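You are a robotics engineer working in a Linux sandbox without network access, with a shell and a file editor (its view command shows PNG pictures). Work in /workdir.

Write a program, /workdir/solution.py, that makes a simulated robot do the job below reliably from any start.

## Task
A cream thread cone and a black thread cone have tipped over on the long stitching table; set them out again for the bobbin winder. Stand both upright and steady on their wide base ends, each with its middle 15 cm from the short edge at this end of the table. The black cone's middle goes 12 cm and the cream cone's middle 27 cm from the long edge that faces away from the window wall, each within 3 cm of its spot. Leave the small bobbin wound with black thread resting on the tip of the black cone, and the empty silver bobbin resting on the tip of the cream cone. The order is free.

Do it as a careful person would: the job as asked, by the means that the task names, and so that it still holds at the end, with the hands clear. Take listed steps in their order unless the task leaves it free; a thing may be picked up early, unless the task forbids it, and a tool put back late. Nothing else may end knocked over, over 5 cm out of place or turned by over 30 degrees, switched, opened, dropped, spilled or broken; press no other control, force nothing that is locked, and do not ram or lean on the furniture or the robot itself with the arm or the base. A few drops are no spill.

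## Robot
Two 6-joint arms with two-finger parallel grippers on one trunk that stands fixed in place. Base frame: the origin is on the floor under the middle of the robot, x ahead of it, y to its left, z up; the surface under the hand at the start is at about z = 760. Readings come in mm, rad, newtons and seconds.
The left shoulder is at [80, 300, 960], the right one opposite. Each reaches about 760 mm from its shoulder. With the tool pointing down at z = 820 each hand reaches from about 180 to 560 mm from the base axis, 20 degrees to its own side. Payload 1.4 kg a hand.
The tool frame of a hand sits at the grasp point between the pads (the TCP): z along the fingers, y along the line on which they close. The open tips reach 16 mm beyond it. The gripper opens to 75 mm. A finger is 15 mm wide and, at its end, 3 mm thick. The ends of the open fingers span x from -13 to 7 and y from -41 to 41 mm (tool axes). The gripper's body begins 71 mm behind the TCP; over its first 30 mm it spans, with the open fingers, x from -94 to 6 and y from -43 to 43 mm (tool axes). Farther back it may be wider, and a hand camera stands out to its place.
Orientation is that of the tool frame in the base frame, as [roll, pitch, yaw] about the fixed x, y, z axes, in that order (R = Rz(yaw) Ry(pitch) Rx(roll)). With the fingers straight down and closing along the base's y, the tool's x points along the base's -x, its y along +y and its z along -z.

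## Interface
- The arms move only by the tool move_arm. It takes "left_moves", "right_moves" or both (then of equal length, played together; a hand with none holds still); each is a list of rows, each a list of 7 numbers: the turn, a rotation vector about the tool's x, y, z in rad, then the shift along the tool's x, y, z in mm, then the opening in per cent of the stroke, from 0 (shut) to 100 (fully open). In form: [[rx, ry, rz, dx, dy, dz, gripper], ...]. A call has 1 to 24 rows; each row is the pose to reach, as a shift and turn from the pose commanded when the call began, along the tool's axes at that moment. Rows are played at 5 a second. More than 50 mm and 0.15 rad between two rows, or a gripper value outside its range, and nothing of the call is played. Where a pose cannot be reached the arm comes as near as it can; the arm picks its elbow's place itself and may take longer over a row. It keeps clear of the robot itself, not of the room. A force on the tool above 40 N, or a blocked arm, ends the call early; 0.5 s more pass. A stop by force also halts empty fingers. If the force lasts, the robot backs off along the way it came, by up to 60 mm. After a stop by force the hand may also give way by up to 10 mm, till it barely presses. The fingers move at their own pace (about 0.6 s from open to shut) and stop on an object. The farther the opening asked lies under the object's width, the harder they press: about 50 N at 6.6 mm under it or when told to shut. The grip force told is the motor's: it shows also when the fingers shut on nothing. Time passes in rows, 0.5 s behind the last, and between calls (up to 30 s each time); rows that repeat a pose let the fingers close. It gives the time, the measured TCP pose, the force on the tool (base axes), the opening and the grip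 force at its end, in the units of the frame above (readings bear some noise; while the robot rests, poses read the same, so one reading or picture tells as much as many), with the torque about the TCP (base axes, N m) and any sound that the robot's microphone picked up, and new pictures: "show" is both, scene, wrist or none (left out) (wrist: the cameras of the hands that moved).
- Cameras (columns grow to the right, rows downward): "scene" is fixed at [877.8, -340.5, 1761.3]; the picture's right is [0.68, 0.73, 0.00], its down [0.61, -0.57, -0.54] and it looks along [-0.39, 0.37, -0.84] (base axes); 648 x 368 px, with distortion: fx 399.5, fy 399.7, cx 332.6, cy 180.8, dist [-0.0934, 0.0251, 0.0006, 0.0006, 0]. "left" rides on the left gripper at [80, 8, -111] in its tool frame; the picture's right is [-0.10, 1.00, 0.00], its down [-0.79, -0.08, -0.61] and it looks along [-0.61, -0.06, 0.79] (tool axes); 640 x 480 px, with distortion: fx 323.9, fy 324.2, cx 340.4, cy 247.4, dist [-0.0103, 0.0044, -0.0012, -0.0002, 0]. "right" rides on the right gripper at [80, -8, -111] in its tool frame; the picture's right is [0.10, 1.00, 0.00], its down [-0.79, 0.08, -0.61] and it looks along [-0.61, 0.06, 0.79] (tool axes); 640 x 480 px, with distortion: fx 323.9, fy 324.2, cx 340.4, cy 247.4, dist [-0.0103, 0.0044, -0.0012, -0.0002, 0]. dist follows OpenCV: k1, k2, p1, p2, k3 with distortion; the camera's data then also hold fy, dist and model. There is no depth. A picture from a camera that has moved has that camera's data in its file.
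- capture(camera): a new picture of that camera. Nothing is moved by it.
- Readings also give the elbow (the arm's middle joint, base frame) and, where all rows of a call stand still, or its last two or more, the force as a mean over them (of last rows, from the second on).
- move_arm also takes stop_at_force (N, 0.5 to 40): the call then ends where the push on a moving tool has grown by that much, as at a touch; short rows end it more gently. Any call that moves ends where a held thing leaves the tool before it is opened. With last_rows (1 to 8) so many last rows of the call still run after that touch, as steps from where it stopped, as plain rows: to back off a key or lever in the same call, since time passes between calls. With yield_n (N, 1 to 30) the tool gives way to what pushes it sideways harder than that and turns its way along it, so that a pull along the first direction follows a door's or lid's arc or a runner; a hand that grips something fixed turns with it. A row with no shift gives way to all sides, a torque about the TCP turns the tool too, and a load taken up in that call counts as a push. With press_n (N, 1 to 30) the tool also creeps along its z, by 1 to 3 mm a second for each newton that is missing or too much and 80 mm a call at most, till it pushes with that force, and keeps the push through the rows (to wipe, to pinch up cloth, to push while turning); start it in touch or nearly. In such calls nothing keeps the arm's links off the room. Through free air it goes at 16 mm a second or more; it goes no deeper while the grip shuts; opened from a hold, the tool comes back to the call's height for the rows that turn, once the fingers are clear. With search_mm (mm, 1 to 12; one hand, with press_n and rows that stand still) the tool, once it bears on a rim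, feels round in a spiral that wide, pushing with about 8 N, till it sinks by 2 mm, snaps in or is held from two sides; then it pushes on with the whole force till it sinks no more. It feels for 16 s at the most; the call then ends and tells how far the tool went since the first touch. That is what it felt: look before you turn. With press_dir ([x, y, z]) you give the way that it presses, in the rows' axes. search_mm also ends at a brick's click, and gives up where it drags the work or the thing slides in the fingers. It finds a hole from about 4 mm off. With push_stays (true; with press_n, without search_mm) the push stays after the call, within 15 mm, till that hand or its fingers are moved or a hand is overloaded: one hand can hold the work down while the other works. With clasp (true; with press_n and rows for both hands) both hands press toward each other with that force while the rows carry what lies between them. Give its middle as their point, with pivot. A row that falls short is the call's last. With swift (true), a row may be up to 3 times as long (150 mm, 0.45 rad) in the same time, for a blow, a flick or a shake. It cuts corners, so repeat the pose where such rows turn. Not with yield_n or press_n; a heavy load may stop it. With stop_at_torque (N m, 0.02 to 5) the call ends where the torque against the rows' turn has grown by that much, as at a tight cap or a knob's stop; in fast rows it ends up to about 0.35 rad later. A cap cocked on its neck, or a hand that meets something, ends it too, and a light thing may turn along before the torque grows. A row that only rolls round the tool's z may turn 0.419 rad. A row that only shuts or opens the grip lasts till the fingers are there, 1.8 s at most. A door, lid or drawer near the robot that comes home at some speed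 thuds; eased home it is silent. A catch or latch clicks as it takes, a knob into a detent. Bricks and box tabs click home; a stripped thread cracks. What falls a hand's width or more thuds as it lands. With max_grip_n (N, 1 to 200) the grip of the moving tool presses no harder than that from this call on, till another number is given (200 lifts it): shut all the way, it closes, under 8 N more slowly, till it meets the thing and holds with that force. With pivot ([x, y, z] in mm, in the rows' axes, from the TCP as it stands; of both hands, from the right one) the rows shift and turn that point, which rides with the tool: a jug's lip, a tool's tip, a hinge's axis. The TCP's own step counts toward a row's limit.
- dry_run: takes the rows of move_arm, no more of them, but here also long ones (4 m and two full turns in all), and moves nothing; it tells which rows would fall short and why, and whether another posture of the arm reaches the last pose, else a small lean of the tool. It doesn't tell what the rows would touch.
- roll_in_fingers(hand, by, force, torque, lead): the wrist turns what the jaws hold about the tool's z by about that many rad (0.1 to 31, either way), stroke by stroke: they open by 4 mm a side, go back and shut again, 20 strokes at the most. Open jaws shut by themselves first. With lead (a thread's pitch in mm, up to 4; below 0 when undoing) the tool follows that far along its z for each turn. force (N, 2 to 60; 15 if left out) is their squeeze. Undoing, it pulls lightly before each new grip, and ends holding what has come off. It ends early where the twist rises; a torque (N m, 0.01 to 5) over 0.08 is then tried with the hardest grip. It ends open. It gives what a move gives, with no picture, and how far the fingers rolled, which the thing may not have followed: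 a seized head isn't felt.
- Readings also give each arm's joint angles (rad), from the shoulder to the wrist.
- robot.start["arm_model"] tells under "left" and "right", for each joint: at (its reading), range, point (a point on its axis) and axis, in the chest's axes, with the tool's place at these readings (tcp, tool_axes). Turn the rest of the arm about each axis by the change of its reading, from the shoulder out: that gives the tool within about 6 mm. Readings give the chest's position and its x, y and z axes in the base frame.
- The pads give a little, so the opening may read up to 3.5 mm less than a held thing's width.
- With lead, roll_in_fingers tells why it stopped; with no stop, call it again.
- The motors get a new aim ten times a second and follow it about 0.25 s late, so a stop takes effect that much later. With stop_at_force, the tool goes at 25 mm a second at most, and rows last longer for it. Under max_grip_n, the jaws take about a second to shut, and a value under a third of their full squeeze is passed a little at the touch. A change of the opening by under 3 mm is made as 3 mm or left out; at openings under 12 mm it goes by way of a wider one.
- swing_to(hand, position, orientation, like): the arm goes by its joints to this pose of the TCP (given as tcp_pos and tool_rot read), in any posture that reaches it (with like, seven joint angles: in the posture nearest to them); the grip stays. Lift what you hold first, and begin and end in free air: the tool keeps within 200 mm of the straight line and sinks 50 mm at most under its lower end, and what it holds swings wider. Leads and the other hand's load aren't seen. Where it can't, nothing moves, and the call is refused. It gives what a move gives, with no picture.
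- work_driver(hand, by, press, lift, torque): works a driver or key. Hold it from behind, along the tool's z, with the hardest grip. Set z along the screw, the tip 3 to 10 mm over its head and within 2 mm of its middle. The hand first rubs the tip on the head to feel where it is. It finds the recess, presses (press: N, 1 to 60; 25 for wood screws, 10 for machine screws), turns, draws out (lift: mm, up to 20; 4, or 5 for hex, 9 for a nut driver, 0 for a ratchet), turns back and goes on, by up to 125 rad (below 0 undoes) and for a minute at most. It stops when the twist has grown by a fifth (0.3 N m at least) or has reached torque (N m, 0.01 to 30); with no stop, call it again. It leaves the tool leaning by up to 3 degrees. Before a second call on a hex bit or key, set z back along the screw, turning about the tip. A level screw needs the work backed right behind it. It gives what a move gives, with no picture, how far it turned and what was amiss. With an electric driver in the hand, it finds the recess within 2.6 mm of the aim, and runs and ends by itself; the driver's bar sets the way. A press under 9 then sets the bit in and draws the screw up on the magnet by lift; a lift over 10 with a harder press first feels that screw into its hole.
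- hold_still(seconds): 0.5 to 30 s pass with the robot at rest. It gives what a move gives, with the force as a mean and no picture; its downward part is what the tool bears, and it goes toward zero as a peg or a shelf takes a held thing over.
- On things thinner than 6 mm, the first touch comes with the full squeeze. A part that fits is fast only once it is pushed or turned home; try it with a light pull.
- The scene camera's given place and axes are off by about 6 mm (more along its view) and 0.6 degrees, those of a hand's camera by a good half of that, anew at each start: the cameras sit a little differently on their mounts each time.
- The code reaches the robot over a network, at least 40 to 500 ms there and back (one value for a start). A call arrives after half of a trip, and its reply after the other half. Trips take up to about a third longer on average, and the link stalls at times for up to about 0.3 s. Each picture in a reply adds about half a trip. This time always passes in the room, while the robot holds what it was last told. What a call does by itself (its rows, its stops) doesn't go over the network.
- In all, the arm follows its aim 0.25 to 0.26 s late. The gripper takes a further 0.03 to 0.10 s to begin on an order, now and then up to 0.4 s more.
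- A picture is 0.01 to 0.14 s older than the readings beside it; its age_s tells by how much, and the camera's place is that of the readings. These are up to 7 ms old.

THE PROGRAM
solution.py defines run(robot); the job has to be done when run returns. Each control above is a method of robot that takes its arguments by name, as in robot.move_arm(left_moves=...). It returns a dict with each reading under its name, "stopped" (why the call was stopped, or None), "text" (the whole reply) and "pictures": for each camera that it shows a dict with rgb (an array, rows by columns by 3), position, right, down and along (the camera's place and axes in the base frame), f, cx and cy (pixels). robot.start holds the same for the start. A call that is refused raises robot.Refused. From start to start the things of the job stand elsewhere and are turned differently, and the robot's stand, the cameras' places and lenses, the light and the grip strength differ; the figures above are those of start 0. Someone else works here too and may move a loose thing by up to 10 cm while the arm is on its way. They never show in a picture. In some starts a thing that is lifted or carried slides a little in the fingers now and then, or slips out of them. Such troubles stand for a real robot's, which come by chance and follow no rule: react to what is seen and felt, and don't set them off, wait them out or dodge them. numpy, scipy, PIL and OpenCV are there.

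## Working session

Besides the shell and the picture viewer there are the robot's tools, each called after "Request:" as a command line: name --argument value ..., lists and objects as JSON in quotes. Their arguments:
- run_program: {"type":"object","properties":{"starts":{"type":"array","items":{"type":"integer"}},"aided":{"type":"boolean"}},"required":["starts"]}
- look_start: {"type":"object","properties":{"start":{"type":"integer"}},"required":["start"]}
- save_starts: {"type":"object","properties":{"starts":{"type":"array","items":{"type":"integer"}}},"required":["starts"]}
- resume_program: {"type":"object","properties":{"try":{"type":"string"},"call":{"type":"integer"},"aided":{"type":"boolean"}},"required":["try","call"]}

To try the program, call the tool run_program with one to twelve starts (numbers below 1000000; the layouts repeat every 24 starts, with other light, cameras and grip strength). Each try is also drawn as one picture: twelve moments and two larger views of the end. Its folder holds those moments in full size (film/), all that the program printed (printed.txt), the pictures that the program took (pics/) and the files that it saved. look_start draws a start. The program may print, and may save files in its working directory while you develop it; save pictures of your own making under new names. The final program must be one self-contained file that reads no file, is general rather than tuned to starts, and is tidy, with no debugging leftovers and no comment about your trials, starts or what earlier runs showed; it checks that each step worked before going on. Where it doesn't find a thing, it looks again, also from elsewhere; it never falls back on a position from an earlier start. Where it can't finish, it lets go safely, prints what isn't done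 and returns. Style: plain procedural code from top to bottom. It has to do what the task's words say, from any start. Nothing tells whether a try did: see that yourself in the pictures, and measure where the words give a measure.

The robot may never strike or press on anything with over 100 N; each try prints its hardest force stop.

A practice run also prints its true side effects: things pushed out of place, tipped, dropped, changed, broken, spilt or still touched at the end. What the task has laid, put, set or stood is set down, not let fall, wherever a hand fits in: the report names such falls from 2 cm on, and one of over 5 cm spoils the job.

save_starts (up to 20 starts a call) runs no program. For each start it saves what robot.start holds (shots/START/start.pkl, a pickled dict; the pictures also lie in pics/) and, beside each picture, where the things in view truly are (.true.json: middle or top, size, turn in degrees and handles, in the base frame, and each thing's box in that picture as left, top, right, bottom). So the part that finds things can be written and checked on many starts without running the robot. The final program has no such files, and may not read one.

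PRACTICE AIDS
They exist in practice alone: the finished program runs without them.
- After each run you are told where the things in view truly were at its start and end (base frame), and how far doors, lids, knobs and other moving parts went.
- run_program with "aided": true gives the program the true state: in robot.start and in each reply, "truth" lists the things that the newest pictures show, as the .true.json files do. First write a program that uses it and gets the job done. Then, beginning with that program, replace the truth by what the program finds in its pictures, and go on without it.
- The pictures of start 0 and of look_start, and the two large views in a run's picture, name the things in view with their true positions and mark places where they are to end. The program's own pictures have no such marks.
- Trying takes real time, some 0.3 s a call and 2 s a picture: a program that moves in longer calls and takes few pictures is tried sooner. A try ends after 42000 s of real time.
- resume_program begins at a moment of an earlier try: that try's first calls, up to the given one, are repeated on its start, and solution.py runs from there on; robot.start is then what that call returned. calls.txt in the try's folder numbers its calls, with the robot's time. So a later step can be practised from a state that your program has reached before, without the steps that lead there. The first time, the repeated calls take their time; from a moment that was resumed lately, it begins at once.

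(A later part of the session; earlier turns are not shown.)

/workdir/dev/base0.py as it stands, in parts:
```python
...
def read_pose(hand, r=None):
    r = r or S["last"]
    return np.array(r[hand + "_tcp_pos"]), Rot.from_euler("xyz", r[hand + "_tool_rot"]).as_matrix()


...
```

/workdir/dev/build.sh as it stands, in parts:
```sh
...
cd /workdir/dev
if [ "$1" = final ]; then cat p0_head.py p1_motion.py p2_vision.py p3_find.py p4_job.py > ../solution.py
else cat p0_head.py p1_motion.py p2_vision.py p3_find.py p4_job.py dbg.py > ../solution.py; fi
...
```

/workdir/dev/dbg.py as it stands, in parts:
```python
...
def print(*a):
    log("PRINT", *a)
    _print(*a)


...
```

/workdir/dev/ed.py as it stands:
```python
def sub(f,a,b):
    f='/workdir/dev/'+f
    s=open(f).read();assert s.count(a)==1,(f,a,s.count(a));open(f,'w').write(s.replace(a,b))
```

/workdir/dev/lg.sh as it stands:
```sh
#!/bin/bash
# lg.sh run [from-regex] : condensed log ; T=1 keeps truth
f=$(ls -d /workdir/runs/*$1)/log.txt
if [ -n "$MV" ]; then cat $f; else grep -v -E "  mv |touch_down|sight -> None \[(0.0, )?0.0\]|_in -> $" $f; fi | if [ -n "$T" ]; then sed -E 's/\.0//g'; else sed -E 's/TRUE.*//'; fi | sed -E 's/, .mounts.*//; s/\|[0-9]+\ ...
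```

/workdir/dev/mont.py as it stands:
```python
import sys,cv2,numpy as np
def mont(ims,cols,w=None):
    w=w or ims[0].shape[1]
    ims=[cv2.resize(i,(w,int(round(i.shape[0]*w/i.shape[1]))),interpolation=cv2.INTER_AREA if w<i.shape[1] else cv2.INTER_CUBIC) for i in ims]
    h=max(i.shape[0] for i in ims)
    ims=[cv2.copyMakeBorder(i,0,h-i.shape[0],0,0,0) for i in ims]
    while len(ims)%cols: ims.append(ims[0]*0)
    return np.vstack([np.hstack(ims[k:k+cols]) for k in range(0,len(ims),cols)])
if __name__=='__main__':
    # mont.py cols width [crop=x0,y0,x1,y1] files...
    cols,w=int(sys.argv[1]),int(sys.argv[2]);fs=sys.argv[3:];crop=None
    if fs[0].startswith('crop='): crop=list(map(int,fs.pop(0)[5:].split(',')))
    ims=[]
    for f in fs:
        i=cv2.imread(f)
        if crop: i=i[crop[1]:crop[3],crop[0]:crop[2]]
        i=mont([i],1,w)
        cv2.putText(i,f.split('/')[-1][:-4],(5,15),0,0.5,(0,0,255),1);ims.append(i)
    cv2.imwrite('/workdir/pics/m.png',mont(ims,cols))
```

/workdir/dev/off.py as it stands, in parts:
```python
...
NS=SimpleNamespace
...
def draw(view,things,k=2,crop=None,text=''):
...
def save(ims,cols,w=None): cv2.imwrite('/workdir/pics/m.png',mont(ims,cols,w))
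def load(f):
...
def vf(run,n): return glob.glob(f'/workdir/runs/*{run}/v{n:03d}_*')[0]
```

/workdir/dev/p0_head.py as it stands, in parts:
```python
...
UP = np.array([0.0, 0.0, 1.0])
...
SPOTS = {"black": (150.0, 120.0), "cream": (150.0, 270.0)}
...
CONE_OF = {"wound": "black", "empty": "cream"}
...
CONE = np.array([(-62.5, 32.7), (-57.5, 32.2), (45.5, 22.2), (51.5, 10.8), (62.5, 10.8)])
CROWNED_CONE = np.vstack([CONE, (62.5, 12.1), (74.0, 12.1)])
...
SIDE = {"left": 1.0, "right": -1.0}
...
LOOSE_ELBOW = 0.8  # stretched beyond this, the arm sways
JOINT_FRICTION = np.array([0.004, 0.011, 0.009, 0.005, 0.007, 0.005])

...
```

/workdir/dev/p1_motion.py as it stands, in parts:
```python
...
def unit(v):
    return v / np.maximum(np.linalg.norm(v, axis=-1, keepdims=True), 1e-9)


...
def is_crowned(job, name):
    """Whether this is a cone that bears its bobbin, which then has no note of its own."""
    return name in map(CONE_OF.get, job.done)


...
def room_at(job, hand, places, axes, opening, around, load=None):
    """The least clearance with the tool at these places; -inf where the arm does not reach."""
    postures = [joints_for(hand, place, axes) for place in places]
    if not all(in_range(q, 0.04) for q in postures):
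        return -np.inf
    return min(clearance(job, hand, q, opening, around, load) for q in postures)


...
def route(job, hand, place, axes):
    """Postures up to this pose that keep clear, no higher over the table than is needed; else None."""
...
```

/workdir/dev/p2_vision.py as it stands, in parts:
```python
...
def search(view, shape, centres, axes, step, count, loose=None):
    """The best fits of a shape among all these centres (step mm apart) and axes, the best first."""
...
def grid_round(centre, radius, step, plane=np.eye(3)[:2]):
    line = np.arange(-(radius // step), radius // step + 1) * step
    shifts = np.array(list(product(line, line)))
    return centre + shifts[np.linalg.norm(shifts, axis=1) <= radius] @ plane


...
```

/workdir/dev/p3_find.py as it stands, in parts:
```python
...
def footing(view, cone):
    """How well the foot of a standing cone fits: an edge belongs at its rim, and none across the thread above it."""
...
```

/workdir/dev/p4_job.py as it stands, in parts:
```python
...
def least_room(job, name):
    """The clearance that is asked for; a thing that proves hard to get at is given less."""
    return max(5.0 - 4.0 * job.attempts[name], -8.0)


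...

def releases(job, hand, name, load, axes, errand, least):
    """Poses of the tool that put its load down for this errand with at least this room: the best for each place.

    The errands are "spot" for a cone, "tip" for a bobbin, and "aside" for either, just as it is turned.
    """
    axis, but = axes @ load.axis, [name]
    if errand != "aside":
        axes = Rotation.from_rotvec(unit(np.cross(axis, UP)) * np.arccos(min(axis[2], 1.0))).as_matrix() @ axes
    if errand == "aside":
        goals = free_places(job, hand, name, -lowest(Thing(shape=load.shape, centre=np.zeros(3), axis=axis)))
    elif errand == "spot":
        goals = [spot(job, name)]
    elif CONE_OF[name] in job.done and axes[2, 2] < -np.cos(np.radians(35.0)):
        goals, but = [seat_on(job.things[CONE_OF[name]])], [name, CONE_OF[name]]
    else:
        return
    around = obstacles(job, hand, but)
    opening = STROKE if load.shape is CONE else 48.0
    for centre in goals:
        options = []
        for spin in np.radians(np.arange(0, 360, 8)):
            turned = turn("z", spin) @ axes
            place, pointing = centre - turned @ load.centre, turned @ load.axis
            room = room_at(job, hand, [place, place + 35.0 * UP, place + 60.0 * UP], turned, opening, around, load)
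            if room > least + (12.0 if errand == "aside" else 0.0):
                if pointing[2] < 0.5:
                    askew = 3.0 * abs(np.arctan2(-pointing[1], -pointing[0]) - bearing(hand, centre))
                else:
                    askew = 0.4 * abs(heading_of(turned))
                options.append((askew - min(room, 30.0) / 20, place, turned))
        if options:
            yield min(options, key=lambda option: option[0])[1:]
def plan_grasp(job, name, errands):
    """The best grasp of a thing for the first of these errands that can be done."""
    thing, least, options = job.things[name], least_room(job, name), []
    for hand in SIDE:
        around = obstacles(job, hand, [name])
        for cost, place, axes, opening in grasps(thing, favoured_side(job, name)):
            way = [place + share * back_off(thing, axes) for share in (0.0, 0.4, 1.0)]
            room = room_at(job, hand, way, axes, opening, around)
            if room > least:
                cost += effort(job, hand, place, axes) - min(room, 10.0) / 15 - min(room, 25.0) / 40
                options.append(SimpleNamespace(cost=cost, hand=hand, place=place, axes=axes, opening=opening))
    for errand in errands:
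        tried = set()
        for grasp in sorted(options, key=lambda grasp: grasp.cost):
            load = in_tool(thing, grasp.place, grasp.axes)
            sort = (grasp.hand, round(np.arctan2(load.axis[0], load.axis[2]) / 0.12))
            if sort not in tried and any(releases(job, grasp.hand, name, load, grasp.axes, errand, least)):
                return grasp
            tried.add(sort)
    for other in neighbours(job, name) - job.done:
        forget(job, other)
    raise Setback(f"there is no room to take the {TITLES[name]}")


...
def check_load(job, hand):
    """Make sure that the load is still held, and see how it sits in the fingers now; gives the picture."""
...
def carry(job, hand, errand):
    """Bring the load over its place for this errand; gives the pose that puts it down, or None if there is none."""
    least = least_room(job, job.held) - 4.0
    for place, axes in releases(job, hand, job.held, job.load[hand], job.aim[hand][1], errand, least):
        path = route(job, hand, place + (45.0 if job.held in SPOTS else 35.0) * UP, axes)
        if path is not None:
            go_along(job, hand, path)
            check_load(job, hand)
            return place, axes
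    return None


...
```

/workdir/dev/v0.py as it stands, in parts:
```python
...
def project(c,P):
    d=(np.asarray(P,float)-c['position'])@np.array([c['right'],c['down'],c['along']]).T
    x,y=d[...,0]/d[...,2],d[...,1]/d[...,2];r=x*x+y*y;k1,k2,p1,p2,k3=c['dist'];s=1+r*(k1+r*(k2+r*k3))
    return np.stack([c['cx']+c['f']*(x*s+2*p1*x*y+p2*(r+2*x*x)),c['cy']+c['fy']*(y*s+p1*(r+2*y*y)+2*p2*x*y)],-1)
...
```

```bash
cd /workdir/dev; export OMP_NUM_THREADS=1 OPENBLAS_NUM_THREADS=1; cat > t64.py <<'EOF'
from off import *
for d in sorted(glob.glob('/workdir/runs/01[89]_start*')):
    prev=None
    for f in sorted(glob.glob(d+'/v*check_load.pkl')):
        dd=pickle.load(open(f,'rb'));job=NS(**dd['job'])
        if job.held not in CONE_OF: continue
        h=[k for k in SIDE if job.load[k]][0]
        p,R=read_pose(job,h)
        T=[t for t in dd['truth'] or [] if 'centre' in t and 'bobbin' in t['name'] and np.linalg.norm(np.array(t['centre'])-p)<60]
        if not T: continue
        a=R@job.load[h].axis
        print(d[-12:],f.split('/')[-1][:4],job.held,h,'z %.0f'%p[2],'read tilt',(a[:2]*57.3).round(0),'true',T[0]['tilt'])
EOF
python3 t64.py | awk '{k=$1 $3; if ($6<830 || c[k]++<2 || 0) print; if ($6<830) c[k]=0}' | head -120
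```

```text
018_start120 v009 wound right z 801 read tilt [3. 5.] true 6
018_start120 v010 wound right z 815 read tilt [-2. -0.] true 5
018_start120 v051 wound right z 800 read tilt [5. 4.] true 0
018_start120 v052 wound right z 945 read tilt [-0.  1.] true 6
018_start120 v053 wound right z 945 read tilt [-5. -1.] true 6
018_start121 v043 empty right z 805 read tilt [1. 2.] true 1
018_start121 v044 empty right z 940 read tilt [0. 0.] true 2
018_start121 v045 empty right z 940 read tilt [0. 0.] true 2
018_start121 v056 wound left z 806 read tilt [-6.  5.] true 1
018_start121 v075 wound left z 808 read tilt [-5.  4.] true 2
018_start121 v100 wound left z 810 read tilt [2. 4.] true 1
018_start123 v031 wound right z 803 read tilt [1. 3.] true 0
018_start123 v032 wound right z 950 read tilt [-0.  0.] true 3
018_start123 v033 wound right z 950 read tilt [-1.  2.] true 3
018_start125 v009 wound right z 802 read tilt [4. 2.] true 0
018_start125 v010 wound right z 811 read tilt [3. 1.] true 1
018_start125 v043 wound right z 804 read tilt [5. 0.] true 0
018_start125 v044 wound right z 951 read tilt [-0. -0.] true 4
018_start125 v045 wound right z 951 read tilt [-1.  0.] true 4
018_start125 v054 empty right z 791 read tilt [ 6. -0.] true 1
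018_start125 v055 empty right z 935 read tilt [-0.  0.] true 5
018_start125 v056 empty right z 935 read tilt [-0. -0.] true 5
018_start125 v057 empty right z 813 read tilt [-0. -0.] true 5
018_start125 v086 empty right z 802 read tilt [ 5. -0.] true 0
018_start125 v087 empty right z 938 read tilt [0. 0.] true 4
018_start125 v088 empty right z 938 read tilt [0. 0.] true 4
018_start126 v048 empty right z 808 read tilt [-2. -2.] true 0
018_start126 v049 empty right z 945 read tilt [0. 0.] true 4
018_start126 v050 empty right z 945 read tilt [1. 1.] true 4
018_start126 v068 wound right z 807 read tilt [-2. -3.] true 0
018_start126 v069 wound right z 945 read tilt [-0.  0.] true 4
018_start126 v070 wound right z 945 read tilt [-0.  0.] true 4
018_start127 v009 wound right z 808 read tilt [ 1. -0.] true 0
018_start127 v010 wound right z 814 read tilt [-1. -1.] true 1
018_start127 v036 empty right z 805 read tilt [ 0. -1.] true 0
018_start127 v037 empty right z 946 read tilt [0. 0.] true 2
018_start127 v038 empty right z 946 read tilt [-2. -0.] true 2
018_start127 v048 wound right z 807 read tilt [ 0. -1.] true 0
018_start127 v049 wound right z 952 read tilt [-0. -0.] true 1
018_start127 v050 wound right z 952 read tilt [ 1. -0.] true 1
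018_start128 v031 empty right z 802 read tilt [-2. -0.] true 0
018_start128 v032 empty right z 948 read tilt [-0.  0.] true 1
018_start128 v033 empty right z 948 read tilt [ 0. -0.] true 1
018_start128 v044 wound right z 803 read tilt [2. 2.] true 0
018_start128 v045 wound right z 936 read tilt [ 0. -0.] true 2
018_start128 v046 wound right z 936 read tilt [-3. -1.] true 2
018_start132 v009 wound right z 809 read tilt [ 0. -1.] true 0
018_start132 v010 wound right z 812 read tilt [-0. -0.] true 1
018_start132 v027 empty right z 801 read tilt [1. 0.] true 0
018_start132 v028 empty right z 813 read tilt [-1. -1.] true 1
018_start132 v042 wound right z 801 read tilt [ 1. -0.] true 0
018_start132 v043 wound right z 944 read tilt [-0. -0.] true 0
018_start132 v044 wound right z 945 read tilt [-4.  1.] true 0
018_start132 v054 empty right z 804 read tilt [ 1. -0.] true 0
018_start132 v055 empty right z 939 read tilt [0. 0.] true 1
018_start132 v056 empty right z 939 read tilt [-0.  1.] true 1
019_start133 v009 wound right z 807 read tilt [ 1. -2.] true 0
019_start133 v010 wound right z 812 read tilt [0. 0.] true 2
019_start133 v034 wound right z 803 read tilt [ 1. -1.] true 0
019_start133 v035 wound right z 948 read tilt [-0. -0.] true 4
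019_start133 v036 wound right z 948 read tilt [2. 3.] true 4
019_start133 v046 empty right z 802 read tilt [ 1. -0.] true 1
019_start133 v047 empty right z 943 read tilt [0. 0.] true 4
019_start133 v048 empty right z 943 read tilt [ 3. -1.] true 4
019_start134 v028 empty right z 810 read tilt [-0. -5.] true 1
019_start134 v029 empty right z 950 read tilt [1. 1.] true 5
019_start134 v030 empty right z 950 read tilt [1. 1.] true 5
019_start134 v040 wound left z 803 read tilt [ 3. -1.] true 0
019_start134 v041 wound left z 936 read tilt [ 1. -0.] true 1
019_start134 v042 wound left z 936 read tilt [2. 0.] true 1
019_start135 v040 empty right z 809 read tilt [-1.  1.] true 0
019_start135 v041 empty right z 937 read tilt [0. 0.] true 2
019_start135 v042 empty right z 937 read tilt [1. 0.] true 2
019_start135 v052 wound left z 810 read tilt [-8.  3.] true 0
019_start135 v053 wound left z 946 read tilt [ 0. -0.] true 8
019_start135 v054 wound left z 946 read tilt [ 2. -1.] true 8
019_start136 v027 empty right z 808 read tilt [-3. -1.] true 1
019_start136 v028 empty right z 940 read tilt [ 0. -0.] true 3
019_start136 v029 empty right z 940 read tilt [ 1. -0.] true 3
019_start136 v039 wound left z 803 read tilt [-3.  3.] true 2
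019_start136 v040 wound left z 943 read tilt [ 1. -1.] true 1
019_start136 v041 wound left z 943 read tilt [ 2. -1.] true 1
019_start137 v009 wound right z 811 read tilt [-1. -4.] true 1
019_start137 v010 wound right z 817 read tilt [-3. -3.] true 1
019_start137 v025 empty right z 804 read tilt [-1. -3.] true 1
019_start137 v026 empty right z 815 read tilt [-4. -2.] true 1
019_start137 v041 wound right z 805 read tilt [-3. -1.] true 1
019_start137 v042 wound right z 813 read tilt [-7.  1.] true 1
019_start137 v048 empty right z 804 read tilt [-1. -2.] true 1
019_start137 v049 empty right z 940 read tilt [1. 0.] true 4
019_start137 v050 empty right z 940 read tilt [1. 0.] true 4
019_start137 v060 wound right z 805 read tilt [-1. -3.] true 0
019_start137 v061 wound right z 815 read tilt [-6.  1.] true 2
019_start137 v067 wound right z 806 read tilt [-8.  1.] true 0
019_start137 v068 wound right z 813 read tilt [-8. -2.] true 1
019_start137 v074 wound right z 805 read tilt [-2. -1.] true 0
019_start137 v075 wound right z 810 read tilt [-5.  0.] true 1
019_start137 v080 wound right z 805 read tilt [-1. -1.] true 2
019_start137 v081 wound right z 810 read tilt [-3.  0.] true 1
019_start137 v087 wound right z 807 read tilt [-3.  0.] true 3
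019_start137 v088 wound right z 812 read tilt [-8. -1.] true 1
019_start137 v093 wound right z 805 read tilt [-2. -1.] true 0
019_start137 v094 wound right z 806 read tilt [-4.  0.] true 1
019_start137 v099 wound right z 805 read tilt [-1. -1.] true 1
019_start137 v100 wound right z 810 read tilt [-4.  1.] true 2
019_start138 v038 empty right z 800 read tilt [-2.  0.] true 2
019_start138 v039 empty right z 941 read tilt [0. 0.] true 2
019_start138 v040 empty right z 941 read tilt [0. 0.] true 2
019_start138 v055 wound left z 786 read tilt [ 5. -0.] true 1
019_start138 v056 wound left z 810 read tilt [ 4. -1.] true 1
019_start138 v061 wound left z 794 read tilt [1. 0.] true 1
019_start138 v062 wound left z 943 read tilt [ 0. -0.] true 2
019_start138 v063 wound left z 943 read tilt [ 2. -0.] true 2
019_start139 v028 empty right z 811 read tilt [-4. -1.] true 0
019_start139 v029 empty right z 943 read tilt [0. 0.] true 6
019_start139 v030 empty right z 943 read tilt [1. 1.] true 7
019_start139 v041 wound right z 822 read tilt [-4. -4.] true 0
019_start139 v042 wound right z 942 read tilt [1. 1.] true 6
019_start139 v043 wound right z 942 read tilt [0. 2.] true 6
019_start140 v029 wound right z 806 read tilt [3. 1.] true 0
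```

```bash
cd /workdir/dev; export OMP_NUM_THREADS=1 OPENBLAS_NUM_THREADS=1; cat > e.py <<'EOF'
from ed import sub
sub('p4_job.py','''def releases(job, hand, name, load, axes, errand, least):
    """Poses of the tool that put its load down for this errand with at least this room: the best for each place.

    The errands are "spot" for a cone, "tip" for a bobbin, and "aside" for either, just as it is turned.
    """
    axis, but = axes @ load.axis, [name]
    if errand != "aside":
        axes = Rotation.from_rotvec(unit(np.cross(axis, UP)) * np.arccos(min(axis[2], 1.0))).as_matrix() @ axes
''','''def releases(job, hand, name, load, axes, errand, least, headroom):
    """Poses of the tool that put its load down for this errand with at least this room: the best for each place.

    The errands are "spot" for a cone, "tip" for a bobbin, and "aside" for either, just as it is turned.
    """
    axis, but = axes @ load.axis, [name]
    if errand != "aside":
        tilt = max(np.arccos(min(axis[2], 1.0)) - (SEEMING_TILT if errand == "tip" else 0.0), 0.0)
        axes = Rotation.from_rotvec(unit(np.cross(axis, UP)) * tilt).as_matrix() @ axes
''')
sub('p4_job.py','''room = room_at(job, hand, [place, place + 35.0 * UP, place + 60.0 * UP], turned, opening, around, load)''',
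'''room = room_at(job, hand, place + np.outer([0.0, 0.6, 1.0], headroom * UP), turned, opening, around, load)''')
sub('p4_job.py','''any(releases(job, grasp.hand, name, load, grasp.axes, errand, least))''','''any(releases(job, grasp.hand, name, load, grasp.axes, errand, least, 60.0))''')
sub('p4_job.py','''    least = least_room(job, job.held) - 4.0
    for place, axes in releases(job, hand, job.held, job.load[hand], job.aim[hand][1], errand, least):
        path = route(job, hand, place + (45.0 if job.held in SPOTS else 35.0) * UP, axes)
''','''    least, headroom = least_room(job, job.held) - 4.0, 45.0 if job.held in SPOTS else 35.0
    for place, axes in releases(job, hand, job.held, job.load[hand], job.aim[hand][1], errand, least, headroom):
        path = route(job, hand, place + headroom * UP, axes)
''')
sub('p0_head.py','''JOINT_FRICTION =''','''SEEMING_TILT = 0.14  # a level thing may seem tilted by so much, since the hand is not turned quite as it reads
JOINT_FRICTION =''')
EOF
python3 e.py; ./lg.sh 019_start136 'attend_to === cream' 2>/dev/null | head -120
```

```text
[80] attend_to === cream
[80] pick_up === cream ['spot']
[80] plan_grasp -> cream ['spot'] right cost -3.15 [615.5 -96.4 790.6] head 1 lean 45 op 75.0 room 13
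[86]   LOOK 13 right hover_over [1] 
[86] cones_in -> (0.67 [635.7 -90.3 801.2] ax [-99  -5 -13])cream
[86] bobbins_in -> (0.80 [ 591.9 -148.1  782.6] ax [ -2  -2 100]) (0.74 [617.3  73.6 771.7] ax [ -3  -2 100])
[86] take_in -> (['cream', 'wound', 'empty'], 'clutter', 0
[86] plan_grasp -> cream ['spot'] right cost -3.54 [621.9 -91.  802.4] head 3 lean 45 op 75.0 room 23
[93]   LOOK 14 right hover_over [6] 
[93] sight -> (0.67 [ 588.6 -150.9  783.5] ax [ -5  -2 100]) moved [-3.3 -2.8  0.9]
[93] sight -> (0.67 [632.9 -93.3 803.3] ax [-99  -5 -14]) moved [-2.9 -3.   2.1]
[96]   LOOK 15 right reach_round [5] 
[96] sight -> (0.68 [632.6 -97.  801. ] ax [-99  -5 -15]) moved [-0.3 -3.7 -2.4]
[98]   LOOK 16 right reach_round [6] 
[98] sight -> (0.68 [630.7 -97.8 799.9] ax [-99  -5 -15]) moved [-1.9 -0.8 -1. ]
[98] reach_round -> (0.00 [-5.8 -0.1 11.4] ax [ 81   0 -59])
[104]   LOOK 17 right check_load [5] 
[104] check_load -> ('(0.00 [-5.9 -0.4 12.7] ax [ 81   1 -59])', [(0.74)])
[112]   LOOK 18 right check_load [1] 
[112] check_load -> ('(0.00 [-7.4  1.7 11.7] ax [ 80   0 -60])', [(0.75)])
[112] carry -> spot [ 398.9 -176.1  834.8] head -70 lean 54
[117]   LOOK 19 scene align_with_scene [] 
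[117] align_with_scene -> (False, 'shift', ([1.7, 0.5, 0. ]), 'corner', ([248.6, 101.5, 760. ]), {'cream': ([-0.4, -0.5])})
[117] let_go === right
[122] check_cone === cream right
[122]   LOOK 20 right check_cone [2] 
[122] sight -> (0.72 [ 395.2 -170.5  825. ] ax [ -8  -3 100]) moved [-0.5 -0.3  0.1]
[122] check_spot === cream 17.0
[128]   LOOK 21 scene align_with_scene [] 
[128] align_with_scene -> (True, 'shift', ([ 5.3, -0. ,  0. ]), 'corner', ([252.1, 101. , 760. ]), {'cream': ([-4.6, -0.3])})
[128] attend_to === wound
[128] pick_up === wound ['tip', 'aside']
[128] plan_grasp -> wound ['tip', 'aside'] right cost -2.05 [ 585.3 -151.6  794. ] head 12 lean 23 op 48.0 room 27
[134]   LOOK 22 right hover_over [4] 
[134] bobbins_in -> (0.85 [ 591.3 -153.7  784.3] ax [ -3  -1 100]) (0.71 [620.8  80.8 770.9] ax [ -3  -1 100])
[134] take_in -> (['wound', 'empty'], 'clutter', 5
[134] plan_grasp -> wound ['tip', 'aside'] right cost -2.25 [ 588.  -154.4  794.8] head 12 lean 23 op 48.0 room 30
[138]   LOOK 23 right hover_over [1] 
[138] sight -> (0.85 [ 589.6 -158.7  779.8] ax [ -4  -1 100]) moved [-1.7 -5.  -4.5]
[141]   LOOK 24 right reach_round [2] 
[141] sight -> (0.81 [ 588.4 -158.5  777.7] ax [ -5  -2 100]) moved [-1.2  0.1 -2.2]
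[146]   LOOK 25 right reach_round [2] 
[146] sight -> (0.67 [ 586.5 -158.4  775.4] ax [ -5  -2 100]) moved [-1.9  0.1 -2.2]
[152]   LOOK 26 right reach_round [1] 
[152] sight -> (0.66 [ 587.4 -158.4  774.9] ax [ -6  -2 100]) moved [-4.9 -1.7  3.3]
[152] reach_round -> (0.00 [ 0.6 -0.5 12. ] ax [-33  -1 -94])
[156] name_by_feel -> ('wound', 25.0, 'empty')
[158]   LOOK 27 right check_load [2] 
[158] check_load -> ('(0.00 [ 0.3 -0.1 13.1] ax [-33  -1 -94])', [(0.74)])
[164]   LOOK 28 right check_load [5] 
[164] check_load -> ('(0.00 [ 1.1  0.2 11.8] ax [-34  -1 -94])', [(0.76)])
[164] carry -> tip [ 385.5 -172.3  905.5] head -4 lean 19
[164]   LOOK 29 right check_load [5] 
[164] check_load -> ('(0.00 [ 1.2  0.1 11.8] ax [-34  -1 -94])', [(0.75)])
[164] sight -> (0.64 [ 396.2 -162.2  831.5] ax [ -7  -3 100]) moved [1.  8.4 6.5]
[164] place_over_tip -> (None, ([  4.1,   7.7, -29.2]))
[167]   LOOK 30 right check_load [3] 
[167] check_load -> ('(0.00 [-0.2  0.2 13.5] ax [-29   0 -96])', [(0.73)])
[167] sight -> (0.67 [ 395.7 -161.8  830.3] ax [ -7  -3 100]) moved [-0.5  0.3 -1.2]
[167] place_over_tip -> (None, ([ -1.4,   0.1, -11.4]))
[173]   LOOK 31 right check_load [6] 
[173] check_load -> ('(0.00 [ 0.4  0.2 12.8] ax [-33  -1 -94])', [(0.75)])
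[173] sight -> (0.66 [ 395.3 -162.7  831.9] ax [-10  -3  99]) moved [-0.5 -0.8  1.5]
[173] place_over_tip -> ((906.9), ([ 6.4, -0.2, -1.1]))
[178]   LOOK 32 right check_load [4] 
[178] check_load -> ('(0.00 [ 0.4 -0.5 12.2] ax [-33  -1 -94])', [(0.72)])
[178] sight -> (0.65 [ 396.  -163.2  831.5] ax [ -9  -3 100]) moved [ 0.7 -0.6 -0.3]
[178] place_over_tip -> ((906.9), ([-0.8, -0.8, -0.7]))
[178] let_go === right
[183] check_bobbin === empty right
[183]   LOOK 33 right check_bobbin [1] 
[183] sight -> (0.57 [ 398.6 -162.6  832. ] ax [ -9  -3 100]) moved [2.6 0.7 0.4]
[183] bobbin_on_tip -> (0.72 [ 397.3 -163.4  896.6] ax [ -9  -3 100]) off [ 4.8  0.9 -3.4]
[183] attend_to === wound
[183] pick_up === wound ['tip', 'aside']
[183] plan_grasp -> wound ['tip', 'aside'] left cost -1.23 [616.6  82.7 780.9] head -24 lean 30 op 48.0 room 41
[193]   LOOK 34 left hover_over [2] 
[193] bobbins_in -> (0.72 [611.4  48.7 757. ] ax [  1   1 100])
[193] take_in -> (['wound'], 'clutter', 13
[193] plan_grasp -> wound ['tip', 'aside'] left cost -1.29 [607.2  50.6 767. ] head -24 lean 30 op 48.0 room 40
[198]   LOOK 35 left hover_over [2] 
[198] sight -> (0.63 [613.8  51.2 758.7] ax [  2   1 100]) moved [2.4 2.5 1.7]
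[200]   LOOK 36 left reach_round [2] 
[200] sight -> (0.58 [615.8  53.6 759.5] ax [  2   2 100]) moved [2.  2.5 0.8]
[204]   LOOK 37 left reach_round [2] 
[204] sight -> (0.59 [616.8  51.7 758.8] ax [  1   2 100]) moved [ 1.  -2.  -0.8]
[212]   LOOK 38 left reach_round [2] 
[212] sight -> (0.58 [620.   49.4 757. ] ax [ -5   5 100]) moved [11.6 -6.7 -6.8]
[212] reach_round -> (0.00 [ 1.8 -1.3 12.4] ax [-43   3 -90])
[216] name_by_feel -> ('wound', 22.6, 'wound')
[218]   LOOK 39 left check_load [2] 
[218] check_load -> ('(0.00 [-0.5  0.  14.9] ax [-50  -2 -87])', [(0.63)])
[224]   LOOK 40 left check_load [2] 
[224] check_load -> ('(0.00 [2.3 0.2 9.8] ax [-51  -1 -86])', [(0.53), (0.47), (0.48)])
[224] carry -> tip [389.3 -21.1 911.7] head -0 lean 30
[224]   LOOK 41 left check_load [2] 
[224] check_load -> ('(0.00 [3.3 0.3 8.4] ax [-52  -1 -85])', [(0.53), (0.48), (0.47)])
[224] sight -> (0.61 [389.4 -21.5 824. ] ax [  3   1 100]) moved [-4.6  0.8 -6.8]
[224] place_over_tip -> (None, ([  3.4,  -2.7, -41.8]))
[231]   LOOK 42 left check_load [3] 
[231] check_load -> ('(0.00 [ 2.8 -0.1  8.9] ax [-52  -2 -85])', [(0.56)])
[231] sight -> (0.59 [390.7 -21.3 824. ] ax [  3   1 100]) moved [1.3 0.2 0.1]
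[231] place_over_tip -> (None, ([  0.6,   1.3, -10.5]))
[239]   LOOK 43 left check_load [3] 
[239] check_load -> ('(0.00 [2.8 0.1 9.1] ax [-53  -1 -85])', [(0.59)])
[239] sight -> (0.49 [391.6 -20.4 823.4] ax [  3   1 100]) moved [ 0.9  1.  -0.7]
[239] place_over_tip -> ((899.9), ([ 1.7,  0.6, -1.4]))
[239] let_go === left
[244] check_bobbin === wound left
[244]   LOOK 44 left check_bobbin [3] 
[244] sight -> (0.52 [406.4 -20.9 830.4] ax [ -8   0 100]) moved [14.8 -0.5  7. ]
[244] bobbin_on_tip -> (0.56 [395.  -20.9 893.2] ax [ -5   1 100]) off [-6.3 -0.1 -5.4]
[244] review === 
[244] check_bobbin === wound
[249]   LOOK 45 left check_bobbin [2] 
[249] sight -> (0.52 [392.6 -19.9 826.9] ax [ -1   0 100]) moved [-13.8   1.   -3.5]
[249] bobbin_on_tip -> (0.63 [396.1 -20.5 893.4] ax [ -1   0 100]) off [ 4.6 -0.3 -1.8]
[249] check_bobbin === empty
[259]   LOOK 46 right check_bobbin [1] 
[259] sight -> (0.56 [ 397.7 -161.7  831.7] ax [ -7  -4 100]) moved [-0.8  0.9 -0.3]
```

```bash
cd /workdir/dev; T=1 W=260 ./lg.sh 019_start136 '^.259' 2>/dev/null | head -70; echo; T=1 W=230 ./lg.sh 019_start138 2>/dev/null | grep -n -B12 -A3 "PRINT" | head -120
```

```text
[259]   LOOK 46 right check_bobbin [1] TRUE thread [394, -172, 822] 0; thread [395, -24, 822] 0; empty  [395, -172, 891] 0; bobbin [398, -24, 890] 0
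[259] sight -> (0.56 [ 397.7 -161.7  831.7] ax [ -7  -4 100]) moved [-0.8  0.9 -0.3]
[259] bobbin_on_tip -> (0.76 [ 396.6 -162.4  897.2] ax [ -6  -4 100]) off [ 3.7  1.8 -2.5]
[259] check_spot === black 26
[264]   LOOK 47 scene align_with_scene [] TRUE thread [394, -172, 822] 0; thread [395, -24, 822] 0; empty  [395, -172, 891] 0; bobbin [398, -24, 890] 0
[264] align_with_scene -> (True, 'shift', ([0.4, 1.8, 0. ]), 'corner', ([247.2, 102.8, 760. ]), {'black': ([-3.6, -1.5])})
[264] check_spot === cream 26
[264]   LOOK 48 scene align_with_scene [] TRUE thread [394, -172, 822] 0; thread [395, -24, 822] 0; empty  [395, -172, 891] 0; bobbin [398, -24, 890] 0
[264] align_with_scene -> (True, 'shift', ([-32. , -43.4,   0. ]), 'corner', ([214.9,  57.6, 760. ]), {'cream': ([35.1, 52. ])})
[264] PRINT Setback: the cream cone stands 63 mm off its spot.
[264] recover === 
[264] attend_to === cream
[264] pick_up === cream ['spot', 'aside']
[264] plan_grasp -> cream ['spot', 'aside'] right cost -0.86 [ 396.3 -162.4  851.6] head 48 lean 15 op 75 room 41
[269]   LOOK 49 right hover_over [1] TRUE thread [394, -172, 822] 0; thread [395, -24, 822] 0; empty  [395, -172, 891] 0; bobbin [398, -24, 890] 0
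[269] sight -> (0.39 [392.2 -15.2 834.1] ax [ -6  -1 100]) moved [-0.4  4.7  7.2]
[269] cones_in -> (0.61 [ 396.9 -164.3  829.6] ax [ -7  -5 100])cream
[269] take_in -> (['cream'], 'clutter', 0
[269] plan_grasp -> cream ['spot', 'aside'] right cost -0.97 [ 395.5 -165.2  849.5] head 48 lean 15 op 75 room 41
[276]   LOOK 50 right hover_over [2] TRUE thread [394, -172, 822] 0; thread [395, -24, 822] 0; empty  [395, -172, 891] 0; bobbin [398, -24, 890] 0
[276] sight -> (0.45 [393.9 -16.5 837.1] ax [ -5  -2 100]) moved [ 1.3  3.4 10.2]
[276] sight -> (0.59 [ 400.1 -162.5  828.5] ax [ -7  -4 100]) moved [ 3.2  1.8 -1. ]
[280]   LOOK 51 right reach_round [2] TRUE thread [394, -172, 822] 0; thread [395, -24, 822] 0; empty  [395, -172, 891] 0; bobbin [398, -24, 890] 0
[280] sight -> (0.62 [ 397.6 -163.5  826.2] ax [ -7  -4 100]) moved [-2.5 -1.  -2.4]
[283]   LOOK 52 right reach_round [3] TRUE thread [394, -172, 822] 0; thread [395, -24, 822] 0; empty  [395, -172, 891] 0; bobbin [398, -24, 890] 0
[283] sight -> (0.65 [ 395.1 -164.6  826.1] ax [ -7  -4 100]) moved [-2.5 -1.1 -0.1]
[283] reach_round -> (00 [ 4.4  0.3 18.6] ax [-18   2 -98])
[289]   LOOK 53 right check_load [6] TRUE thread [392, -173, 863] 1; thread [395, -24, 822] 0; empty  [395, -172, 932] 1; bobbin [398, -24, 890] 0
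[289] check_load -> ('(00 [ 5.4  0.2 17.3] ax [-17   2 -99])', [(0.73)])
[292]   LOOK 54 right check_load [3] TRUE thread [361, -219, 854] 5; thread [395, -24, 822] 0; empty  [369, -220, 922] 5; bobbin [398, -24, 890] 0
[292] check_load -> ('(00 [ 5.5 -0.3 23.5] ax [-17   0 -98])', [(0.7)])
[292] carry -> spot [ 365.  -214.2  840.4] head -0 lean 10
[297]   LOOK 55 scene align_with_scene [] TRUE thread [360, -219, 825] 5; thread [395, -24, 822] 0; empty  [367, -220, 893] 5; bobbin [398, -24, 890] 0
[297] align_with_scene -> (False, 'shift', ([-32. , -43.4,   0. ]), 'corner', ([214.9,  57.6, 760. ]), {'cream': ([-2.2, -1.1])})
[297] let_go === right
[303] check_cone === cream right
[303]   LOOK 56 right check_cone [6] TRUE thread [355, -220, 822] 0; thread [395, -24, 822] 0; empty  [355, -215, 891] 0; bobbin [398, -24, 890] 0
[303] sight -> (0.44 [ 359.6 -214.   829.7] ax [ -7  -3 100]) moved [-0.8  1.   1.4]
[303] check_spot === cream 17
[307]   LOOK 57 scene align_with_scene [] TRUE thread [355, -220, 822] 0; thread [395, -24, 822] 0; empty  [355, -215, 891] 0; bobbin [398, -24, 890] 0
[307] align_with_scene -> (True, 'shift', ([ 7.4, 12.5,  0. ]), 'corner', ([254.3, 113.5, 760. ]), {'cream': ([-42.4, -56.2])})
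[307] PRINT Setback: the cream cone stands 70 mm off its spot.
[307] recover === 
[307] attend_to === cream
[307] pick_up === cream ['spot', 'aside']
[307] plan_grasp -> cream ['spot', 'aside'] right cost -0.79 [ 358.2 -214.6  849.6] head -24 lean 15 op 75 room 41
[312]   LOOK 58 right hover_over [6] TRUE thread [355, -220, 822] 0; thread [395, -24, 822] 0; empty  [355, -215, 891] 0; bobbin [398, -24, 890] 0
[312] sight -> None [(0.22), (06), (0.21)]
[312] cones_in -> (0.49 [ 356.3 -211.6  829.2] ax [ -7  -2 100])cream
[312] take_in -> (['cream'], 'clutter', 0
[312] plan_grasp -> cream ['spot', 'aside'] right cost -0.95 [ 355.  -211.9  849.2] head -24 lean 15 op 75 room 41
[319]   LOOK 59 right hover_over [2] TRUE thread [355, -220, 822] 0; thread [395, -24, 822] 0; empty  [355, -215, 891] 0; bobbin [398, -24, 890] 0
[319] sight -> (0.51 [ 359.7 -212.7  830.1] ax [ -8  -1 100]) moved [ 3.4 -1.1  0.9]
[322]   LOOK 60 right reach_round [1] TRUE thread [355, -220, 822] 0; thread [395, -24, 822] 0; empty  [355, -215, 891] 0; bobbin [398, -24, 890] 0
[322] sight -> (0.50 [ 356.9 -213.6  828.9] ax [ -9  -1 100]) moved [-2.8 -0.9 -1.2]
[325]   LOOK 61 right reach_round [2] TRUE thread [355, -220, 822] 0; thread [395, -24, 822] 0; empty  [355, -215, 891] 0; bobbin [398, -24, 890] 0
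[325] sight -> (0.58 [ 354.4 -214.4  827. ] ax [ -7  -2 100]) moved [-2.5 -0.8 -1.9]
[325] reach_round -> (00 [ 5.2  1.3 20. ] ax [-20  -5 -98])
[331]   LOOK 62 right check_load [1] TRUE thread [353, -221, 865] 1; thread [395, -24, 822] 0; empty  [354, -216, 933] 1; bobbin [398, -24, 890] 0
[331] check_load -> ('(00 [ 4.2  0.3 20.1] ax [-20  -5 -98])', [(0.65)])
[335]   LOOK 63 right check_load [1] TRUE thread [402, -165, 860] 5; thread [395, -24, 822] 0; empty  [406, -158, 928] 5; bobbin [398, -24, 890] 0
[335] check_load -> ('(00 [ 4.9 -0.  20.2] ax [-20  -5 -98])', [(0.64)])
[335] carry -> spot [ 402. -157.  843.] head 0 lean 12
[339]   LOOK 64 scene align_with_scene [] TRUE thread [401, -167, 825] 4; thread [395, -24, 822] 0; empty  [404, -159, 893] 4; bobbin [398, -24, 890] 0
[339] align_with_scene -> (False, 'shift', ([ 7.4, 12.5,  0. ]), 'corner', ([254.3, 113.5, 760. ]), {'cream': ([-2.2, -0.2])})
[339] let_go === right
[345] check_cone === cream right
[345]   LOOK 65 right check_cone [11] TRUE thread [397, -169, 822] 0; thread [395, -24, 822] 0; empty  [391, -165, 891] 0; bobbin [398, -24, 890] 0
[345] sight -> (0.48 [ 399.7 -159.1  829.1] ax [ -7  -3 100]) moved [-0.1 -0.7  0.7]
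[345] check_spot === cream 17

31-[61]   LOOK 9 left check_load [2] TRUE thread [633, -50, 787] 96; thread [371, 35, 851] 6; empty  [644, -312, 766] 0; bobbin [658, 100, 765] 0
32-[61] check_load -> ('(00 [-9.7 -1.9 14.7] ax [ 72  -1 -69])', [(0.83)])
33-[61] carry -> spot [382.   39.6 840. ] head 50 lean 46
34-[65]   LOOK 10 scene align_with_scene [] TRUE thread [633, -50, 787] 96; thread [372, 35, 825] 5; empty  [644, -312, 766] 0; bobbin [658, 100, 765] 0
35-[65] align_with_scene -> (False, 'shift', ([0., 0., 0.]), 'corner', ([232.3, 156.6, 760. ]), {'black': ([-0.7,  1.3])})
36-[65] let_go === left
37-[70] check_cone === black left
38-[70]   LOOK 11 left check_cone [4] TRUE thread [633, -50, 787] 96; thread [377, 33, 822] 0; empty  [644, -312, 766] 0; bobbin [658, 100, 765] 0
39-[70] sight -> (0.71 [375.4  39.  831.4] ax [10 -3 99]) moved [-5.   1.  -2.6]
40-[70] check_spot === black 17
41-[75]   LOOK 12 scene align_with_scene [] TRUE thread [633, -50, 787] 96; thread [377, 33, 822] 0; empty  [644, -312, 766] 0; bobbin [658, 100, 765] 0
42-[75] align_with_scene -> (True, 'shift', ([23.6,  0.9,  0. ]), 'corner', ([255.9, 157.5, 760. ]), {'black': ([-29.4,   2.9])})
43:[75] PRINT Setback: the black cone stands 30 mm off its spot.
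44-[75] recover === 
45-[75] attend_to === cream
46-[75] pick_up === cream ['spot']
--
148-[234]   LOOK 44 right check_bobbin [1] TRUE thread [399, -114, 822] 0; thread [404, 25, 822] 0; empty  [401, -113, 891] 0; bobbin [658, 100, 765] 0
149-[234] sight -> (0.48 [ 395.4 -103.4  828.7] ax [ -1  -4 100]) moved [-1.   2.5  2. ]
150-[234] bobbin_on_tip -> (0.75 [ 400.5 -105.1  893.5] ax [ -1  -4 100]) off [ 5.6  0.8 -3.4]
151-[234] attend_to === wound
152-[234] pick_up === wound ['tip', 'aside']
153-[234] plan_grasp -> wound ['tip', 'aside'] left cost -0.69 [667.2 120.8 778.2] head -24 lean 38 op 48 room 23
154-[245]   LOOK 45 left hover_over [14] TRUE thread [399, -114, 822] 0; thread [404, 25, 822] 0; empty  [401, -113, 891] 0; bobbin [658, 100, 765] 0
155-[245] bobbins_in -> (0.76 [654.4 101.2 744.9] ax [  4  -1 100])
156-[245] take_in -> (['wound'], 'clutter', 19
157-[245] plan_grasp -> wound ['tip', 'aside'] left cost -1.21 [648.4 101.2 754.2] head -0 lean 38 op 48 room 9
158-[250]   LOOK 46 left hover_over [14] TRUE thread [399, -114, 822] 0; thread [404, 25, 822] 0; empty  [401, -113, 891] 0; bobbin [658, 100, 765] 0
159-[250] sight -> (0.60 [667.3 101.3 747. ] ax [  7   0 100]) moved [13.   0.1  2. ]
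160:[250] PRINT Setback: there is no room to take the wound bobbin.
161-[250] recover === 
162-[253] attend_to === wound
163-[253] hunt === wound
```

```bash
cd /workdir/dev; export OMP_NUM_THREADS=1 OPENBLAS_NUM_THREADS=1; cat > t65.py <<'EOF'
from off import *
ims=[]
for n in (21,48,57):
    job,v,T=load(vf('019_start136',n))
    cone=job.things['cream'];centre=cone.centre*[1,1,0]+822.5*UP
    shape = CROWNED_CONE if is_crowned(job,'cream') else CONE
    found=search(v,shape,grid_round(centre,70.,3.),[UP],3.,6)
    found.sort(key=lambda o:-(o.merit+.3*footing(v,o)))
    print(n,[(round(o.score,2),round(footing(v,o),2),(o.centre-centre).round()) for o in found])
    c=project(v,centre)
    ims.append(draw(v,[],5,(c[0],c[1],110,110)));ims.append(draw(v,found[:2],5,(c[0],c[1],110,110)))
save(ims,2,520)
EOF
python3 t65.py; cat t54.py
```

```text
21 [(np.float64(0.34), np.float64(-0.17), array([-4.,  0., -0.])), (np.float64(0.34), np.float64(-0.16), array([-3., -0., -0.])), (np.float64(0.21), np.float64(0.17), array([32., 63.,  0.])), (np.float64(0.29), np.float64(-0.2), array([-9., 22.,  0.])), (np.float64(0.17), np.float64(-0.15), array([-13.,  44.,   0.])), (np.float64(0.17), np.float64(-0.16), array([-14.,  45.,   0.]))]
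48 [(np.float64(0.25), np.float64(0.23), array([32., 45., -0.])), (np.float64(0.34), np.float64(-0.2), array([-8., -6., -0.])), (np.float64(0.31), np.float64(-0.12), array([-13.,  18.,   0.])), (np.float64(0.34), np.float64(-0.2), array([-7., -7., -0.])), (np.float64(0.31), np.float64(-0.11), array([-14.,  19.,   0.])), (np.float64(0.23), np.float64(-0.01), array([27., 61.,  0.]))]
57 [(np.float64(0.3), np.float64(0.11), array([-39., -56.,  -0.])), (np.float64(0.36), np.float64(-0.22), array([-41., -45.,  -0.])), (np.float64(0.35), np.float64(-0.23), array([-42., -43.,  -0.])), (np.float64(0.28), np.float64(-0.38), array([-46., -22.,   0.])), (np.float64(0.16), np.float64(-0.1), array([-56.,  39.,  -0.])), (np.float64(0.1), np.float64(0.03), array([-8., 41., -0.]))]
from off import *
if not os.path.exists('scenefits.pkl'):
  n={};R=[]
  for f in sorted(glob.glob('/workdir/runs/01[4-9]_*/v*_scene_align*.pkl')):
    job,v,T=load(f);s=int(f.split('start')[1].split('/')[0])
    off=job.corner-true_corner(s)
    for t in T:
        c=np.array(t['centre'],float)
        if 'cone' in t['name'] and t['tilt']<=2 and c[0]<true_corner(s)[0]+260 and abs(c[2]-822)<4:
            nm='black' if c[1]>true_corner(s)[1]-195 else 'cream'
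            if job.held not in (None,nm): continue
            held=job.held==nm
            bob=[b for b in T if 'bobbin' in b['name'] and np.linalg.norm(np.array(b['centre'])-c-[0,0,68])<12]
            k=(s,nm,held,bool(bob));n[k]=n.get(k,0)+1
            if n[k]>2: continue
            r=search(v,CROWNED_CONE if bob else CONE,grid_round((c+off)*[1,1,0]+[0,0,822.5],70.,3.),[UP],3.,6)
            u=[]
            for x in r:
                if all(np.linalg.norm(x.centre-y.centre)>5 for y in u): u.append(x)
            R.append((f,s,nm,'held' if held else 'crown' if bob else 'free',u,c+off))
  pickle.dump(R,open('scenefits.pkl','wb'))
R=pickle.load(open('scenefits.pkl','rb'))
def crossing(view,cone):
    towards=unit((view.position-cone.centre)*[1,1,0]); across=np.cross(UP,towards)
    ang=np.linspace(-1.0,1.0,9)[:,None,None]
    hs=np.linspace(CONE[1]+[12,-1.2],CONE[2]-[25,-2.4],24)
    P=cone.centre+hs[:,:1]*UP+hs[:,1:]*(np.cos(ang)*towards+np.sin(ang)*across)
    px=project(view,P);d=unit(px[:,-1:]-px[:,:1])
    m=edge_match(sample(view.edges,px),d)*(sample(view.hidden,px)==0)
    return m.max(1).mean()
def foot(view,cone):
    points, pixels, normals, sh = outline_in_picture(view, cone)
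    low = points[:, 2] < cone.centre[2] - 56
    return np.max([edge_match(sample(view.edges, pixels[low]+k*normals[low]), normals[low]) for k in (-.7,0,.7)],0).mean()
for f,s,nm,kind,u,c in R:
    if nm!='cream' or not u: continue
    job,v,T=load(f)
    print(s,f.split('/')[-1][:4],nm,kind,' | '.join(f"{x.score:.2f} f{foot(v,x):.2f} c{crossing(v,x):.2f} {(x.centre-c)[:2].round().astype(int)}" for x in u[:3]),flush=True)
```

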